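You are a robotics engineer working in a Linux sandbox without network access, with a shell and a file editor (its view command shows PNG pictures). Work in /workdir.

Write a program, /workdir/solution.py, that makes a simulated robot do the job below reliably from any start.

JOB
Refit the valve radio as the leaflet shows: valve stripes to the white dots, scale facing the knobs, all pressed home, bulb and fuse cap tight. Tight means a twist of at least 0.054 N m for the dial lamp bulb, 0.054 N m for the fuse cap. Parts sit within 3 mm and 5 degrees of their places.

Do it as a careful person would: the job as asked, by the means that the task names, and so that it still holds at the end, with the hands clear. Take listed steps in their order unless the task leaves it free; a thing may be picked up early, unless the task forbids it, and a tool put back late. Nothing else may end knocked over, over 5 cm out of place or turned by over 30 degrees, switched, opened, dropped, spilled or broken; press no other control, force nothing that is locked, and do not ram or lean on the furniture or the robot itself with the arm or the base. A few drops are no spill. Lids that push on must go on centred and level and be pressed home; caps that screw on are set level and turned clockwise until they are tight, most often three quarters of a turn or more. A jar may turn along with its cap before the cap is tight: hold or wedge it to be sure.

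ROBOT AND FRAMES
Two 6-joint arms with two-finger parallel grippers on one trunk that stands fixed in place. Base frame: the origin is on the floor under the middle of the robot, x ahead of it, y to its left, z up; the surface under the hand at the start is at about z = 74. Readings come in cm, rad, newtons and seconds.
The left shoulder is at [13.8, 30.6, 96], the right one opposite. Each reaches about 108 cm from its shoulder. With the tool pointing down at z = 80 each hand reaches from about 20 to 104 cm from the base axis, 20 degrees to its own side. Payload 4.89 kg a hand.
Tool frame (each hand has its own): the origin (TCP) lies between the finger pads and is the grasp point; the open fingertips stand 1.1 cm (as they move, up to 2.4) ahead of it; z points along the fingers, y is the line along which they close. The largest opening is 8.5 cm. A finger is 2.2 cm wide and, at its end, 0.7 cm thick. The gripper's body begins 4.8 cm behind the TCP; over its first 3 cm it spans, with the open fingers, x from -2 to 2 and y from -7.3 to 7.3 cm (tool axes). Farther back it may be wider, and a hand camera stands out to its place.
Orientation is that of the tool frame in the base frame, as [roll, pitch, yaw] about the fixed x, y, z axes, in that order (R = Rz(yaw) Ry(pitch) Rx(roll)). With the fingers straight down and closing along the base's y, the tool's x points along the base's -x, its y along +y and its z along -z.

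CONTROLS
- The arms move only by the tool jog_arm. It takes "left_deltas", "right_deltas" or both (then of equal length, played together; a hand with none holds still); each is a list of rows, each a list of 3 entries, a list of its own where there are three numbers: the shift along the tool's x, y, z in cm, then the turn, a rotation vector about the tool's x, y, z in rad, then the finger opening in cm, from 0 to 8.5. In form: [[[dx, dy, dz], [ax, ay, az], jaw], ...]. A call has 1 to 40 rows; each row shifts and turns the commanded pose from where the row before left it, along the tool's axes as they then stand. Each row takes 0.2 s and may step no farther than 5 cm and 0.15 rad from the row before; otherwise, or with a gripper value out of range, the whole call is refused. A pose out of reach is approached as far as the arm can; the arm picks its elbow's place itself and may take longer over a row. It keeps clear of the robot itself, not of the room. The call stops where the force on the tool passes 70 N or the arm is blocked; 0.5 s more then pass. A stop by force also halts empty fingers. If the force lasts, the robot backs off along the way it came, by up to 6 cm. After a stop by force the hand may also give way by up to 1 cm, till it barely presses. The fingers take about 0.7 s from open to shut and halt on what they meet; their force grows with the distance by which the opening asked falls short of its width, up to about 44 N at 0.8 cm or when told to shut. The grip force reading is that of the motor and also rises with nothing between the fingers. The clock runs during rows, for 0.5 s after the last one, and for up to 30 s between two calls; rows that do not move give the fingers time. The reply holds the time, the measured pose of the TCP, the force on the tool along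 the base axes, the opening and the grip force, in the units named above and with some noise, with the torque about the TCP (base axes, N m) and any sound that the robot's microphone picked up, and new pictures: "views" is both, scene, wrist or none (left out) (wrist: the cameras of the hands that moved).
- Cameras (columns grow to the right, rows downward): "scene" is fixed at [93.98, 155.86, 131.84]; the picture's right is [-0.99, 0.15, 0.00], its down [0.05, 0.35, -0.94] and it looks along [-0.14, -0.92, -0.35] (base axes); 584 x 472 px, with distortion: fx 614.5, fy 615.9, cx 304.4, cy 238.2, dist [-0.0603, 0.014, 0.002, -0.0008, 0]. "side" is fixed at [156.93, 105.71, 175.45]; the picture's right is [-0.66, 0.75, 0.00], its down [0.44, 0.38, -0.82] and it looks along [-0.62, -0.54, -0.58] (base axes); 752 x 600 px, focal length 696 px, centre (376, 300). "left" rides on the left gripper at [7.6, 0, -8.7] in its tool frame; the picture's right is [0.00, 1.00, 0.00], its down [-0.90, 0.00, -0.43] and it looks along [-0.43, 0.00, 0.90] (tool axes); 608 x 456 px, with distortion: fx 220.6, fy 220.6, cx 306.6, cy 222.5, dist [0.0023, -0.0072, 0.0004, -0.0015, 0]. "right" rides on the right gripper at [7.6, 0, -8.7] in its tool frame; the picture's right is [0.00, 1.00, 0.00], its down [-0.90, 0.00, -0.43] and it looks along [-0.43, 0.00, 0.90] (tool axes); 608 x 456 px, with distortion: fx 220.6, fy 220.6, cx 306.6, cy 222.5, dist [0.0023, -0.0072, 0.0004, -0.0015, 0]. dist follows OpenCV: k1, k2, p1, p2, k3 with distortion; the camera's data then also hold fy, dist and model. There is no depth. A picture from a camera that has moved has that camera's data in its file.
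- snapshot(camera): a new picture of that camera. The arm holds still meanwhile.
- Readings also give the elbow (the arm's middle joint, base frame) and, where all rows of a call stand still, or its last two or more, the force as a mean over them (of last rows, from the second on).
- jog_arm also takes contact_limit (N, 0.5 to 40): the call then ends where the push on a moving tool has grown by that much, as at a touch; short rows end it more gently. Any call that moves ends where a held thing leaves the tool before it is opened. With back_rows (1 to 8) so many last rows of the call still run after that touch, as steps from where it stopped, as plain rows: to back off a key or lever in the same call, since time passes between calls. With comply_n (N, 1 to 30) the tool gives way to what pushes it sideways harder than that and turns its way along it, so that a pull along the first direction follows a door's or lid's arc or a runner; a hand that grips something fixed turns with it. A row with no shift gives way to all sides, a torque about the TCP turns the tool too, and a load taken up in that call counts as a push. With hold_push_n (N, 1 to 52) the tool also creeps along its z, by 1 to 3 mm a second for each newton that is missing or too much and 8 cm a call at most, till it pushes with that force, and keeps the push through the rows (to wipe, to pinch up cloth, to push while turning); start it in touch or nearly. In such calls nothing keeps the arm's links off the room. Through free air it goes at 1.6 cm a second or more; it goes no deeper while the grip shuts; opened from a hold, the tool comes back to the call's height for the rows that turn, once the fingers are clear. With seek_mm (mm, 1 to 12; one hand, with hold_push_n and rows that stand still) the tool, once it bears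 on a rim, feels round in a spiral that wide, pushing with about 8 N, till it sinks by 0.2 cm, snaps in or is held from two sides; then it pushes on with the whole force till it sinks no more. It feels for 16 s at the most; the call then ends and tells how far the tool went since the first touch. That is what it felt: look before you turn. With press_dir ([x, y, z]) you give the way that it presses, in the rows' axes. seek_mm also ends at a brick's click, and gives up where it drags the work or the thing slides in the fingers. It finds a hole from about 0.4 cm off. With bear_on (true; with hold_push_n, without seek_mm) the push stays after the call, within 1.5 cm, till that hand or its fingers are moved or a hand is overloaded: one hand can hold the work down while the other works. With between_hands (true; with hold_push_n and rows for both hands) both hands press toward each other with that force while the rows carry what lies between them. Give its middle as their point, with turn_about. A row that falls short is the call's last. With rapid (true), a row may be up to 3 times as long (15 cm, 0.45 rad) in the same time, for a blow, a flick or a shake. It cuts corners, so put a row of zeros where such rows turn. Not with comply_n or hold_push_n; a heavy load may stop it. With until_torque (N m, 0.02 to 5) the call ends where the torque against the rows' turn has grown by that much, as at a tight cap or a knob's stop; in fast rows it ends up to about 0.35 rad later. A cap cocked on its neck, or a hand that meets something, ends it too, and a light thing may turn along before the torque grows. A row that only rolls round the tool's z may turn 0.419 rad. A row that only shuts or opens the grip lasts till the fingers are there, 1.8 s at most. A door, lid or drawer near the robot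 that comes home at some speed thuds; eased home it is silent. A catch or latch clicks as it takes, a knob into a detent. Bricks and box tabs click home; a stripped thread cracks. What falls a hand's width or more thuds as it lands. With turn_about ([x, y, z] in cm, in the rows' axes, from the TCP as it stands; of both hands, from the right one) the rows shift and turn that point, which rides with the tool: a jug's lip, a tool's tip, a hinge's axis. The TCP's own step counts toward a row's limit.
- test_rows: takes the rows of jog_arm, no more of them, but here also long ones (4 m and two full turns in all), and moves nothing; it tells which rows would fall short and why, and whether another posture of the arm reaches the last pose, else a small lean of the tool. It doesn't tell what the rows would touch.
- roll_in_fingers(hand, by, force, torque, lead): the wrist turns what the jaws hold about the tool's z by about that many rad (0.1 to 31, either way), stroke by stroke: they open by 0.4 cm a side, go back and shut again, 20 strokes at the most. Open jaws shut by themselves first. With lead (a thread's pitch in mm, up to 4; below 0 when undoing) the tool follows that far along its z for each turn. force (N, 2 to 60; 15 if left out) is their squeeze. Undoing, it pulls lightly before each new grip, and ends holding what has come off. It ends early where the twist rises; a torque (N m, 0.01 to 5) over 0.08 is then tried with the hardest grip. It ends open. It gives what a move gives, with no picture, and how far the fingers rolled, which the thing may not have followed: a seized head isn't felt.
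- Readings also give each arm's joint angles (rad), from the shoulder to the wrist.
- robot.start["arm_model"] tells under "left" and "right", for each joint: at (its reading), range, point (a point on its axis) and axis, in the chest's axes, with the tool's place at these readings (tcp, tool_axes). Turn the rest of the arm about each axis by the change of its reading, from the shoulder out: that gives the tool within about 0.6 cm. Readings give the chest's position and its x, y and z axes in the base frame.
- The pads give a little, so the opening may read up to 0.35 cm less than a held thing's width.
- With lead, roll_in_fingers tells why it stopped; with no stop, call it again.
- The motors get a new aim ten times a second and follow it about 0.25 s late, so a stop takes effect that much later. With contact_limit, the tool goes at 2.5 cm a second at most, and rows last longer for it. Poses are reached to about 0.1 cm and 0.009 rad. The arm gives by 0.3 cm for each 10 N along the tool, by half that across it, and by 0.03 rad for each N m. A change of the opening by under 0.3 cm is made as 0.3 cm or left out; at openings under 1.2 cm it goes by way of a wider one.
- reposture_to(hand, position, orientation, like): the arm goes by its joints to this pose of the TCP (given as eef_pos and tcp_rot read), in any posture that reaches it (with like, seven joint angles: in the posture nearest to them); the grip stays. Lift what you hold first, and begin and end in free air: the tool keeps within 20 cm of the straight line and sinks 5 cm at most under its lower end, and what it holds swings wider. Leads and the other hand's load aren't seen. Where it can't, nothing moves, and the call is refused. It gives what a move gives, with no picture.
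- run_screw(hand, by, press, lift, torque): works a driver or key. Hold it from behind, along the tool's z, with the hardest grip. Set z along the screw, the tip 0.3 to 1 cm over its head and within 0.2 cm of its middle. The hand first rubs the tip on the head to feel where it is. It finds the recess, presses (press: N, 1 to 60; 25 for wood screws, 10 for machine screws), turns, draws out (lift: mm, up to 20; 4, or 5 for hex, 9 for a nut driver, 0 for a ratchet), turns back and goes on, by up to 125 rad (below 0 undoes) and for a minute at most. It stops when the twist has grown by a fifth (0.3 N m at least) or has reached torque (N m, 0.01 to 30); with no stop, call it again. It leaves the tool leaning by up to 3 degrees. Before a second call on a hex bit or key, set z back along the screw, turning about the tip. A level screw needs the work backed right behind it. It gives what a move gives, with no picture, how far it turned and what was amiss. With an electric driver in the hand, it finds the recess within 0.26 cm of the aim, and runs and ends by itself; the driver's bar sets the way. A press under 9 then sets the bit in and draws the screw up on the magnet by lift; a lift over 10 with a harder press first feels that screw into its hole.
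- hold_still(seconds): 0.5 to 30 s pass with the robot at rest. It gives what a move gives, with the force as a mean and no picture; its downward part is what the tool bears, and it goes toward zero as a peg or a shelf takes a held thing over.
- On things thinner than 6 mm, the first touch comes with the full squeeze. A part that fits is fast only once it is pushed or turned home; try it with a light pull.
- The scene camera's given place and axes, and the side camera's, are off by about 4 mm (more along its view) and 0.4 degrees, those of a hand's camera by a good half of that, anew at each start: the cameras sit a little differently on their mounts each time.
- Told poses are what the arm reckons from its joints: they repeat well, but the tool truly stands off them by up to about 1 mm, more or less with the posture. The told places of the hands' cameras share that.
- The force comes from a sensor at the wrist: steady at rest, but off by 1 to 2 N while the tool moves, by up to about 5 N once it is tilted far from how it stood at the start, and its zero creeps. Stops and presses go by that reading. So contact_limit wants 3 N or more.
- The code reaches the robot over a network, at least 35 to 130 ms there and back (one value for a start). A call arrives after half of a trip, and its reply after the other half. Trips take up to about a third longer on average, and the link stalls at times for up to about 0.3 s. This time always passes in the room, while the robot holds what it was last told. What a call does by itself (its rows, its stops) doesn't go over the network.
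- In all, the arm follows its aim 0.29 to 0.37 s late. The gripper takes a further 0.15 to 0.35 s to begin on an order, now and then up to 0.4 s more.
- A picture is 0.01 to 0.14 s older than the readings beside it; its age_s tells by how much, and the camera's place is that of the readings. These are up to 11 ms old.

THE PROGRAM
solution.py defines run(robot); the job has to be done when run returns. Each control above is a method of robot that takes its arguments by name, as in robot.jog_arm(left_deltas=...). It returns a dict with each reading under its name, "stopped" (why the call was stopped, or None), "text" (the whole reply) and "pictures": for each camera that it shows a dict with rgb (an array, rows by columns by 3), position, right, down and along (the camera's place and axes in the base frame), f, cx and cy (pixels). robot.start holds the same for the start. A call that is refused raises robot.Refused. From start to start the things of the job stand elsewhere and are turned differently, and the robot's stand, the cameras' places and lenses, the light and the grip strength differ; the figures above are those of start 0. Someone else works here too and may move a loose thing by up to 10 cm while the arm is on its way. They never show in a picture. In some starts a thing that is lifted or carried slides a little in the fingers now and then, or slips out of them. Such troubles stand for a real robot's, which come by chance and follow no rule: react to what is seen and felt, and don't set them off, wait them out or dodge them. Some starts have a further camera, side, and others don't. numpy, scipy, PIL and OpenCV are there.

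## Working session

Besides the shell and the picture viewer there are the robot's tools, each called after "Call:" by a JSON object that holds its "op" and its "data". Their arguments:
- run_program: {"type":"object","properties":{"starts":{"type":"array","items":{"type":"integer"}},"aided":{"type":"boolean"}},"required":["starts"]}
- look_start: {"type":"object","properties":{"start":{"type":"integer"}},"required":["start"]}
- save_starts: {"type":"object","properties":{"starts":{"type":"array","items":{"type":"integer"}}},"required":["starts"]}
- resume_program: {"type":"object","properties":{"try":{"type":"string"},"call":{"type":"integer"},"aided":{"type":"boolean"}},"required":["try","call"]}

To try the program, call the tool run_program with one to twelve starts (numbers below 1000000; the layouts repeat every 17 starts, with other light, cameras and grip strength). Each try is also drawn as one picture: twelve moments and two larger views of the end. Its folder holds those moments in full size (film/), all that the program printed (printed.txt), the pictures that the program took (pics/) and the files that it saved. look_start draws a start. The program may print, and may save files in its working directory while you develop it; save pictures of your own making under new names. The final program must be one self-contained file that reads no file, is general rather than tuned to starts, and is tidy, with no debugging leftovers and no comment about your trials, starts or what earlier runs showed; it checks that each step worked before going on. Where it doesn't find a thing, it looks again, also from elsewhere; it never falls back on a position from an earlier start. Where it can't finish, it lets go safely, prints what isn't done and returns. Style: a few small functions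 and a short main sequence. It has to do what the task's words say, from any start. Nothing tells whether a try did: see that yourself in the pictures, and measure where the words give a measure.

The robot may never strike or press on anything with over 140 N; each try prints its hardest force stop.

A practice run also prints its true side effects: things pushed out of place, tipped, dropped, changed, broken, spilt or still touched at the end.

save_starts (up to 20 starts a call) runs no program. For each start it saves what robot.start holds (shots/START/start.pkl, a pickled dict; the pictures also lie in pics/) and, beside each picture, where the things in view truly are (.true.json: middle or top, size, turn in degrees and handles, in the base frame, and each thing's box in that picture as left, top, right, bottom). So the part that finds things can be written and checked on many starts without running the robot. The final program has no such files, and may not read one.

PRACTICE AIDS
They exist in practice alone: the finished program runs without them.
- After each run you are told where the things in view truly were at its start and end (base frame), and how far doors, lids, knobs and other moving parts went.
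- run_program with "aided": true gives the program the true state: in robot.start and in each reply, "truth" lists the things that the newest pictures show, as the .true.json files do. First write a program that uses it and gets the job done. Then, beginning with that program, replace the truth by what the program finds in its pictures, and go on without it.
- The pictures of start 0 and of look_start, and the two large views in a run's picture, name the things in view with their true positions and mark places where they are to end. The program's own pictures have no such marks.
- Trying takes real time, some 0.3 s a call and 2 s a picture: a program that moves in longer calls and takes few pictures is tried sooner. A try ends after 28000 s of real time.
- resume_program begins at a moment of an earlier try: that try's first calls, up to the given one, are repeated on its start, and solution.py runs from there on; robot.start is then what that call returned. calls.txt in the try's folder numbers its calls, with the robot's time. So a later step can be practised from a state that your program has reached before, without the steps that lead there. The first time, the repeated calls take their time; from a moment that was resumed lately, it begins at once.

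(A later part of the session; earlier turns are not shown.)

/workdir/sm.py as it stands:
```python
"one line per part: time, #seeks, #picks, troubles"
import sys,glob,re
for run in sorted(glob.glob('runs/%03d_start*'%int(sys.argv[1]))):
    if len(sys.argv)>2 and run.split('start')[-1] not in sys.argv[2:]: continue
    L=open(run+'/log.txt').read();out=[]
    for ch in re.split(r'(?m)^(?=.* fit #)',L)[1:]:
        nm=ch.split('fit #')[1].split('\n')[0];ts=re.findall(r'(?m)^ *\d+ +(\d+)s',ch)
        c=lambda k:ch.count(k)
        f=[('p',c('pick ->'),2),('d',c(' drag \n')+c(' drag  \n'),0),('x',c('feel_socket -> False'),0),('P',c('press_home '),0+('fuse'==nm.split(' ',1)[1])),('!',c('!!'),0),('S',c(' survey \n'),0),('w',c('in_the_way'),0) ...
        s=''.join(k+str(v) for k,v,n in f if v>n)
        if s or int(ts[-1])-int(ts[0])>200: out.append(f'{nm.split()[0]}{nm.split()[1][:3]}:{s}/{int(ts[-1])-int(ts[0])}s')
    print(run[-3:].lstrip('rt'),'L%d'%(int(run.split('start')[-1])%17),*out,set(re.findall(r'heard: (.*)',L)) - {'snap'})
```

```bash
cd /workdir; wc -l src/*.py; ls runs | tail -15
```

```text
    80 src/10_geometry.py
    57 src/20_kinematics.py
    82 src/25_hand.py
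   133 src/30_pictures.py
   144 src/35_models.py
   141 src/40_fitting.py
   167 src/45_finding.py
   132 src/50_solids.py
   147 src/55_planning.py
   177 src/60_bench.py
   172 src/65_looking.py
   409 src/70_handling.py
   131 src/80_main.py
  1972 total
031_start57
031_start58
031_start61
032_start69
032_start70
032_start72
032_start73
032_start75
032_start76
032_start77
032_start79
032_start81
032_start82
032_start83
032_start84
```

```bash
cd /workdir; python sm.py 032 2>&1 | tail -60 | cut -c1-600
```

```text
69 L1 1sca:P1e3/124s 5bul:/282s 8rec:p3d1w1/240s 14plu:P1/78s set()
70 L2 1sca:P1/111s 4cap:d3!1S1w7/487s 5bul:/275s 14plu:P1/74s set()
72 L4 1sca:P1e3/131s 3coi:P1!1/132s 5bul:/282s 7out:p3d1/226s 8rec:p3/191s 9mix:p3d1/221s 15fus:/201s set()
73 L5 1sca:P1/104s 2coi:P1/90s 3coi:x6/256s 5bul:/272s 7out:p3/187s 8rec:p3/191s 10amp:p3d1S1/266s 14plu:d3x2P1/281s 15fus:!5S5/163s {'thud'}
75 L7 1sca:P1/107s 2coi:P1/205s 3coi:d1P1!1/214s 4cap:p4P2!1/328s 5bul:d1/259s 8rec:p3/197s 10amp:p3/211s 14plu:P1/222s 15fus:/208s set()
76 L8 1sca:P1e6/169s 2coi:P1/168s 4cap:p3/179s 5bul:!1/329s 9mix:p3/197s 10amp:p3/174s 12scr:P1/99s set()
77 L9 1sca:P1/107s 4cap:p3d1x1/249s 5bul:/328s 6det:p3/182s 9mix:p3/222s 10amp:P1/116s 14plu:e5/654s 15fus:/201s {'pop'}
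79 L11 1sca:P1/112s 5bul:!4S12/667s 7out:p3/174s 8rec:p3/188s 10amp:p3S1/240s set()
81 L13 1sca:P1/106s 2coi:P1/204s 3coi:P1/347s 5bul:/242s 6det:d3/211s 7out:d1/144s 9mix:p3d1/197s 14plu:P1/80s set()
82 L14 1sca:P2!4S1/397s 5bul:/268s 6det:!1/172s 7out:p3d1/218s 10amp:p3/191s 14plu:p3d2P1!1/227s set()
83 L15 1sca:P1/108s 4cap:p3d1/221s 5bul:/235s 8rec:p3/198s 14plu:P1/125s set()
84 L16 1sca:P1/112s 4cap:p3/174s 5bul:/233s 8rec:p3/198s 10amp:p3/212s 14plu:P1/85s set()
```

```bash
cd /workdir
cat src/60_bench.py src/65_looking.py
```

```text
# ---------------------------------------------------------------- what is known about the bench

def leaflet_parts():
    """The parts in the leaflet's order."""
    plugged = lambda name, place, free=1.65: Part(name, place, -1.25, 1.25, free, 8)
    return ([plugged("aerial", (-15.0, 9.5), 5.6), Part("scale", (3.0, 10.0), 0.0, 4.3, 4.8, 2.2)]
            + [plugged("coil can", PLATES[1]), plugged("coil can", PLATES[2]), plugged("capacitor", PLATES[0])]
            + [Part("bulb", LAMP_HOLDER, 2.0, 0.8, 0.8, 2.5, False)]
            + [plugged(name, (VALVE_X[name], VALVE_Y)) for name in ("detector", "output", "rectifier", "mixer", "amplifier")]
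            + [Part("screening can", (VALVE_X[name], VALVE_Y), 0.05, 1.0, 6.6, 8) for name in ("mixer", "amplifier")]
            + [Part("fuse", FUSE_HOLDER, 0.2, 1.8, 2.3, 2.5, False), plugged("plug", (-7.5, -8.0))]
            + [Part("fuse cap", FUSE_HOLDER, 1.9, 1.5, 2.0, 2.5, False)] + [Part("knob", shaft, 0.4, 1.35, 1.7, 10) for shaft in SHAFTS])


FIXTURES = {"deck": (DECK_LOOK, DECK_MARKS, DECK_Z, 35.0, 22.5), "rack": (RACK_LOOK, RACK_MARKS, RACK_Z, 18.0, 30.0),
            "tray": (TRAY_LOOK, TRAY_MARKS, TRAY_Z, 18.0, 30.0), "spare": (SPARE_LOOK, SPARE_MARKS, TRAY_Z, 15.0, 28.0),
            "leaflet": (LEAFLET_LOOK, LEAFLET_MARKS, TABLE_Z, 42.0, 0.1)}


class Bench:
    """The poses of the fixtures (the spare tray belongs to another job), of the parts and of what the hand carries."""

    def __init__(self, hand):
        self.hand, self.parts, self.frames = hand, leaflet_parts(), {}
        self.bystanders, self.mirages, self.surveys, self.rim, self.scores = [], [], 0, None, {}
        self.load, self.grasp = None, None

    def solids(self, *without):
        found = self.bystanders + [body(part.kind, part.T) for part in self.parts if part.T is not None and part not in without]
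        for name, T in self.frames.items():
            if name == "leaflet":
                found.append(block(T @ LEAFLET_SHEET, (-21.5, 21.5), (0, 30.5), (-3, 0.5)))
            else:
                found += deck_solids(T) if name == "deck" else [slab(T, *FIXTURES[name][3:])]
        return found

    def is_holding(self):
        left = "left the tool" in self.hand.stopped
        return self.load is not None and not left and self.hand.opening > max(self.grasp.width - 0.35, self.grasp.width / 2)

    def covers(self, name, points, margin=0.0):
        local = abs(apply(inverse(self.frames[name]), points))
        return (local[..., 0] < FIXTURES[name][3] / 2 + margin) & (local[..., 1] < FIXTURES[name][4] / 2 + margin)

    def floor(self, points):
        """The level on which a part would rest at each point; not a number where none can be."""
        levels = np.where(np.any([self.covers(name, points, 24) for name in ("deck", "rack", "tray")], 0), TABLE_Z, np.nan)
        for name in set(self.frames) - {"leaflet"}:
            levels[self.covers(name, points)] = np.nan if name == "spare" else FIXTURES[name][2]
        if "leaflet" in self.frames:
            local = apply(inverse(self.frames["leaflet"]), points)
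            levels[(abs(local[..., 0]) < 21) & (local[..., 1] > 0) & (local[..., 1] < 30)] = np.nan
        return levels

    def on_table(self, point):
        """Whether the point lies among the things that the table was seen to bear, or just beside a fixture."""
        local = (np.r_[self.rim[:, 0], [point[:2]]] @ self.frames["deck"][:2, :2]).T
        among = all(row[:-1].min() <= row[-1] <= row[:-1].max() for row in local)
        return among or any(self.covers(name, point, 2.5) for name in self.frames)

    def free_spots(self, part):
        """A few points, on the table and on the rack, with room to lay a part down."""
        grid = apply(self.frames["deck"], area(0, 0, 80, 80, 1.5))
        grid = grid[[cv2.pointPolygonTest(self.rim, tuple(point), True) > 2 for point in grid[:, :2].tolist()]] * (1, 1, 0) + TABLE_Z * Z
        room = distances(self.solids(part), grid + 8 * Z, 20).clip(0, 8) / 4 + self.elbow_room(part, grid)
        room -= 0.3 * (np.linalg.norm((grid - shoulder(self.hand.side))[:, :2], axis=1) - 80).clip(0)
        spots = []
        for point in grid[np.argsort(-room)][:np.sum(room > 5)]:
            if len(spots) < 4 and all(np.linalg.norm(point - spot) > 7 for spot in spots):
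                spots.append(point)
        return spots + [apply(self.frames["rack"], RACK_FLAT)]

    def elbow_room(self, part, points):
        return distances([(shift(z=50) @ T, half, rounding) for T, half, rounding in self.solids(part)], points + 51.5 * Z, 8)

    def stands(self, part):
        """The poses in which the trays hold such a part."""
        rack, tray = self.frames["rack"], self.frames["tray"]
        places = {"knob": KNOB_PLACES, "screening can": CAN_PLACES, "fuse cap": [CAP_PLACE]}.get(part.name, [])
        holes = [AERIAL_HOLE] if part.name == "aerial" else RACK_HOLES + [PLUG_HOLE] * (part.name == "plug") if part.kind.pins else []
        sunk = {"fuse": [shift(*FUSE_PLACE, -1.4)], "bulb": [shift(*BULB_HOLE, -0.9)],
                "scale": [flat(*SCALE_PLACE, 0, -np.pi / 2)]}.get(part.name, [])
        return [rack @ shift(*hole, -PIN) for hole in holes] + [tray @ T for T in sunk + [shift(*place, 0) for place in places]]

    def seats(self, part):
        return [self.frames["deck"] @ flat(*part.place, part.home, roll) for roll in compass(part.kind.symmetry or 24)]

    def has_room(self, part, T, squeeze=0.8):
        """Whether the part could be at T without lying in the other things, its support aside."""
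        radius = min(part.kind.half)
        axis = apply(T, np.outer(np.linspace(min(PIN + radius, part.kind.height / 2), part.kind.height - radius, 5), Z))
        return distances(self.solids(part), axis + Z * (1.5 * is_upright(T) + max(0, 0.2 - squeeze))).min() > radius - squeeze

    def balance(self, views):
        """Takes the white balance from the table round the fixtures, where it is a little shaded."""
        points = np.concatenate([apply(self.frames[name], border(0, 0, *np.add(FIXTURES[name][3:], margin)))
                                 for name in ("deck", "rack", "tray") for margin in (6, 9)]) * (1, 1, 0) + TABLE_Z * Z
        self.hand.grey = 1.1 * bench_grey(views, points[self.floor(points) == TABLE_Z])

    def find_fixtures(self, chart, names):
        """Tells whether all of them are known afterwards."""
        points = plane_points(np.eye(4), chart.xs, chart.ys)
        for name in names:
            look, marks, z = FIXTURES[name][:3]
            allowed = ~np.any([self.covers(other, points, 5) for other in set(self.frames) - {name}] + [points[..., 2] > 0], 0)
            if name == "spare":
                allowed &= self.covers("rack", points, 20)
            score, x, y, yaw = chart.match(look, compass(90), allowed=allowed)[0]
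            T, share = fit_flat(chart.views, marks, flat(x, y, z, yaw))
            self.scores[name] = score, share
            if score > (0.35 if name in ("leaflet", "spare") else 0.55):
                self.frames[name] = T
        return set(names) <= set(self.frames)

    def find_bystanders(self, chart):
        """Whatever stands on the spare tray."""
        if "spare" in self.frames:
            points = plane_points(np.eye(4), chart.xs, chart.ys)
            taken = (chart.odds(TRAY_Z + 1, "wood") < 0.4) & self.covers("spare", points, -2.0)
            for contour in cv2.findContours(taken.astype(np.uint8), cv2.RETR_EXTERNAL, cv2.CHAIN_APPROX_NONE)[0]:
                middle, size, angle = cv2.minAreaRect(points[contour[:, 0, 1], contour[:, 0, 0], :2].astype(np.float32))
                x, y = np.array(size) / 2 + 0.3
                if len(contour) > 8:
                    self.bystanders.append(block(flat(*middle, TRAY_Z, np.radians(angle)), (-x, x), (-y, y), (0, 6), 0.7 * min(x, y)))

    def track(self, view):
        """Brings the near fixtures' poses in line with a new picture."""
        solids = self.solids()
        if self.load:
            solids.append(body(self.load.kind, view.tool @ inverse(self.grasp.hold)))
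        for name in set(self.frames) - {"leaflet"}:
            if self.covers(name, view.tool[:3, 3], 7):
                T, share = fit_flat([view], FIXTURES[name][1], self.frames[name], (5, 3, 2, 2), solids, (0.1, 0.1, 0.004))
                if share > 0.5:
                    for part in self.parts:
                        if part.fitted and name == "deck":
                            part.T = T @ inverse(self.frames[name]) @ part.T
                    self.frames[name] = T

    def find_parts(self, parts, chart, least):
        """Looks for the parts where they are expected, and for the rest all over the chart. The surest finds count first."""
        near = lambda T: T is not None and chart.xs[0] < T[0, 3] < chart.xs[-1] and chart.ys[0] < T[1, 3] < chart.ys[-1]
        before = {part: part.T for part in parts}
        for part in parts:
            part.T = None
        for guessing, limit in ((False, 0.45), (True, least)):
            found = []
            for part in {part.name: part for part in parts if part.T is None}.values():
                expected = [(before[twin], twin.rating) for twin in parts if twin.name == part.name and near(before[twin])]
                poses = [T for T in self.stands(part) if near(T)] + [T for T, _ in expected]
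                if guessing:
                    poses += guesses(chart, part.kind, self.floor, lambda T: self.has_room(part, T, 1.2))
                found += self.ratings(part, chart.views, poses, expected)
            for rating, name, T in sorted(found, key=lambda item: -item[0] * 0.7 ** self.doubts(*item[1:])):
                part = next((part for part in parts if part.name == name and part.T is None), None)
                if part and rating > limit and self.has_room(part, T):
                    part.T, part.rating = T, rating
        for part, T in before.items():
            part.roll_known &= T is not None and part.T is not None and is_upright(T) and gap(T, part.T)[0] < 0.5
            if part.roll_known and not part.kind.square:
                part.T = part.T @ turn(Z * yaw_of(inverse(part.T) @ T))

    def ratings(self, part, views, poses, expected):
        """(rating, name, refined pose) for each pose. Poses that parts seldom take count less, and expected ones more."""
        found, solids = [], self.solids(part)
        for T, rating in (best_fit(views, part.kind, T, solids) for T in poses if self.has_room(part, T, 1.2)):
            if not any(gap(T, stand)[0] < 0.7 for stand in self.stands(part)):
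                rating *= 0.95 if not is_upright(T) and self.floor(middle_of(part.kind, T)) == TABLE_Z else 0.8
            trust = max([0.2] + [trust for other, trust in expected if gap(T, other)[0] < 0.5 and T[:3, 2] @ other[:3, 2] > 0.98])
            found.append((min(1.0, rating * (1 + 0.8 * (trust - 0.2))), part.name, T))
        return found

    def doubts(self, name, T):
        """How often a close look did not bear out such a part there."""
        return sum(name == other and gap(T, place)[0] < 3 for other, place in self.mirages)


# ---------------------------------------------------------------- getting about and looking

def swing(side, A, B, step=4.5):
    """Poses from A (left out) to B with all joints turning evenly."""
    start, end = backward(side, np.array([A, B]))[0]
    along = lambda count: list(forward(side, np.linspace(start, end, count + 1))[0])
    rough = along(12)
    distance, angle = np.max([gap(P, Q) for P, Q in zip(rough, rough[1:])], 0)
    return along(int(12.5 * max(distance / step, angle * 32 / step)) + 1)[1:-1] + [B]


def raised(side, T, height):
    """T lifted to at least this height, and drawn toward the shoulder as far as the arm's reach demands."""
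    inward = unit((shoulder(side) - T[:3, 3]) * (1, 1, 0))
    poses = np.array([shift(*max(0, height - T[2, 3]) * (Z + slope * inward)) @ T for slope in (0, 0.15, 0.3, 0.5, 0.8, 1.2, 2.0)])
    return poses[backward(side, poses)[1].argmax()]


def travel(bench, goal):
    """Moves the hand to the goal by the lowest way that leaves it and its load some room, or else by the roomiest."""
    hand, solids, ways = bench.hand, bench.solids(), []
    balls = gripper_balls(hand.opening if bench.load else hand.jaw)
    if bench.load:
        balls = np.r_[balls, part_balls(bench.load.kind, inverse(bench.grasp.hold))]
    near = bench.load or gap(hand.tool, goal)[0] < 3
    for height in (0, 86, 90, 94, 98, 103, 110, 118) if near else (TALL + 2, 91, 94, 98, 103, 110, 118):
        A, B = raised(hand.side, hand.tool, height), raised(hand.side, goal, height)
        legs = lambda step: [between(hand.tool, A, step), swing(hand.side, A, B, step), between(B, goal, step)]
        path = np.array([hand.tool] + sum(legs(1.5), []))
        room = np.minimum(clearance(solids, path, balls), arm_clearance(solids, hand.side, path))
        run = 0.2 * np.r_[0, np.cumsum(np.linalg.norm(np.diff(path[:, :2, 3], axis=0), axis=1))]
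        lack = (np.minimum(1.2, np.minimum(room[0] + run, room[-1] + run[-1] - run) - 0.15) - room).max()
        if lack <= 0 or room.min() > 0:
            ways.append((lack, [T for leg in legs(4.5) for T in leg + leg[-1:] * (len(leg) > 1)]))
        if lack <= 0:
            break
    if not ways:
        raise Trouble("there is no clear way for the arm")
    if not hand.play(min(ways, key=lambda way: way[0])[1]):
        raise Trouble(f"the arm was stopped on its way ({hand.stopped})")


def look_at(bench, point, offset):
    """Takes a picture of the point from about point + offset."""
    hand, eye = bench.hand, point + offset
    outward = unit((eye - shoulder(hand.side)) * (1, 1, 0))
    choices = list(itertools.product((0, 2, 4, 7, 11, 16, 22), (0, 2, 5, 9), np.radians((0, 20, 35, 50)), compass(12)))
    tools = np.array([shift(*eye - back * outward + up * Z) @ turn(np.cross(outward, Z) * tilt) @ turn(Z * yaw) @ turn(X * np.pi)
                      for back, up, tilt, yaw in choices]) @ shift(*-CAMERA[:3, 3])
    x, y, z = (inverse(tools @ CAMERA) @ np.r_[point, 1])[:, :3].T
    joints = backward(hand.side, np.r_[tools, [hand.tool]])[0]
    costs = (np.array([back + 0.7 * up for back, up, _, _ in choices]) + 5 * np.hypot(x / z, y / z + 0.25)
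             + 1.2 * abs(joints[:-1] - joints[-1]).max(1))
    usable = (abs(x) < 0.6 * z) & (y > -0.6 * z) & (y < 0.05 * z) & (arm_clearance(bench.solids(), hand.side, tools) > 1.1)
    usable[usable] = clearance(bench.solids() + [slab(shift(z=TALL - 1.5), 400, 400)], tools[usable], gripper_balls(8.5)) > 1.5
    if not usable.any():
        raise Trouble("the camera can't get there")
    hand.jaw = 8.5
    travel(bench, tools[np.flatnonzero(usable)[costs[usable].argmin()]])
    return hand.look()


def look_down(hand, x, y, facing=X):
    """Takes a picture from so high up that nothing on the bench is in the way."""
    goal = aimed((x, y, 116), -Z, -facing)
    hand.line(shift(z=max(0, 116 - hand.tool[2, 3])) @ hand.tool)
    hand.play(swing(hand.side, hand.tool, goal) + [goal])
    return hand.look()


def overview(hands):
    """Finds the fixtures, and gives the bench with the arm that is nearer to the rack. The other arm is put aside."""
    bench, views = Bench(hands[0]), []
    for spots in (((48, 32), (78, 36)), ((60, 60), (70, 15))):
        views += [look_down(hand, x, y * hand.side) for hand in sorted(hands, key=lambda hand: abs(hand.tool[1, 3])) for x, y in spots]
        for hand in hands:
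            hand.grey = 0.93 * bench_grey([view for view in views if view.hand is hand], area(70, 30 * hand.side, 50, 60, 1.0) + TABLE_Z * Z)
        if bench.find_fixtures(Chart(views, (70, 0), 85, 0.5), ("deck", "rack", "tray")):
            break
    else:
        raise Trouble("the radio and its trays are not all in sight")
    bench.hand, idle = sorted(hands, key=lambda hand: np.linalg.norm(bench.frames["rack"][:3, 3] - shoulder(hand.side)))
    idle.play(swing(idle.side, idle.tool, aimed((28, 48 * idle.side, 115), -Z, -X)))
    views, middle = [view for view in views if view.hand is bench.hand], bench.frames["deck"][:3, 3]
    for angles in ((0.9, -0.9), (1.8, -1.8)):
        views += [look_down(bench.hand, *middle[:2], heading(angle)) for angle in angles]
        bench.balance(views)
        if bench.find_fixtures(Chart(views, middle, 60, 0.5), ("leaflet",)):
            return bench
    raise Trouble("the leaflet is not in sight")


def calibrate(bench):
    """Finds how the camera sits on the hand, from three differently turned looks at the deck."""
    hand, deck, views = bench.hand, bench.frames["deck"], []
    inward = unit((shoulder(hand.side) - deck[:3, 3]) * (1, 1, 0))
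    for yaw in (-1.7, 0, 1.7):
        tools = np.array([aimed(deck[:3, 3] + inward * back + Z * (13 + back), -Z, apply(turn(Z * yaw), inward)) for back in range(0, 20, 2)])
        room = np.minimum(clearance(bench.solids(), tools, gripper_balls(8.5)) - 1.2, arm_clearance(bench.solids(), hand.side, tools))
        travel(bench, tools[np.argmax(room > 1.2)])
        views.append(hand.look())
    mount = lambda n: shift(*n[3:6]) @ turn(n[6:9])
    place = lambda n, view: view.told @ inverse(mount(n)) @ inverse(view.told) @ nudged(deck, n)
    n, share = fit_edges(views, DECK_MARKS, place, (1, 1, 0.3, 0.3, 0.3, 0.3, 0.005, 0.005, 0.005), (14, 10, 7, 4, 2.5, 2, 2))
    if share < 0.7:
        raise Trouble("the deck does not show clearly enough to measure the camera by it")
    hand.mount, bench.frames["deck"] = mount(n), nudged(deck, n)


def survey(bench):
    """Looks all round the fixtures, each time from other places, and finds the loose parts."""
    spots = ([("tray", *spot) for spot in ((13, -8), (13, 14), (-12, 18), (-4, -4), (-22, -16))]
             + [("rack", x, y * way) for x, way in ((26, 1), (9, -1), (-9, 1)) for y in (-15, 0, 15)])
    offset = (30, 24, 35)[bench.surveys % 3] * Z + min(bench.surveys, 1) * 5 * heading(2.4 * bench.surveys)
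    views = [look_at(bench, apply(bench.frames[name], (x, y + 2, 0)), offset) for name, x, y in spots]
    bench.balance(views)
    chart = Chart(views, bench.frames["deck"][:3, 3], 60, 1 / 3)
    if not bench.surveys:
        bench.find_fixtures(chart, ("rack", "tray", "spare"))
        bench.find_bystanders(chart)
    bench.surveys += 1
    loose = {part: part.T for part in bench.parts if not part.fitted and part is not bench.load}
    bench.find_parts(list(loose), chart, 0.25)
    for part, T in loose.items():
        if part.T is None and T is not None and bench.has_room(part, T):
            part.T = T
    feet = [apply(T, patch(0, 0, *FIXTURES[name][3:])) for name, T in bench.frames.items()]
    bench.rim = cv2.convexHull(np.float32(np.vstack(feet + [part.middle for part in bench.parts if part.T is not None])[:, :2]))


def find_stripe(bench, part, views):
    """Looks at a standing valve from the sides till its stripe shows."""
    side = -part.T[:3, 1] if part.roll_known else unit((shoulder(bench.hand.side) - part.middle) * (1, 1, 0))
    for angle in (0, 1.9, -1.9, np.pi):
        views.append(look_at(bench, part.middle, Z * 15 + 12 * apply(turn(Z * angle), side)))
        part.T = refit(views, part.kind, part.T, bench.solids(part))[0]
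        roll = stripe_roll(views[2:], part.T, bench.solids(part))
        part.T, part.roll_known = part.T @ turn(Z * (roll or 0)), roll is not None
        if part.roll_known:
            return


def inspect(bench, part):
    """Finds the part's pose, and those of its neighbours, from close by; gives the pictures."""
    for _ in range(4):
        if part.T is None:
            survey(bench)
            continue
        expected, middle = part.T, part.middle
        across = np.cross(Z, unit((middle - shoulder(bench.hand.side)) * (1, 1, 0)))
        views = [look_at(bench, middle, 20 * Z + side * across) for side in (-5.5, 5.5)]
        bench.track(views[1])
        bench.find_parts([part], Chart(views, middle, 16, 0.25), max(0.3, 0.42 - 0.04 * bench.doubts(part.name, expected)))
        if part.T is not None and np.linalg.norm(part.middle - middle) < 2.5:
            break
        bench.mirages.append((part.name, expected))
    else:
        raise Trouble("it does not show clearly")
    for other in bench.parts:
        if other.T is not None and other is not part and not other.fitted and np.linalg.norm(other.middle - part.middle) < 11:
            T, rating = best_fit(views, other.kind, other.T, bench.solids(other))
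            other.T = T if rating > 0.45 and not is_upright(T) else other.T
    if part.kind.square or not part.kind.symmetry:
        part.roll_known = True
    elif is_upright(part.T) and part.kind.symmetry == 1:
        find_stripe(bench, part, views)
    elif not is_upright(part.T):
        roll = pin_roll(views, part.kind, part.T) if part.kind.symmetry == 2 else None
        part.T, part.roll_known = part.T @ turn(Z * (roll or 0)), roll is not None
    return views
```

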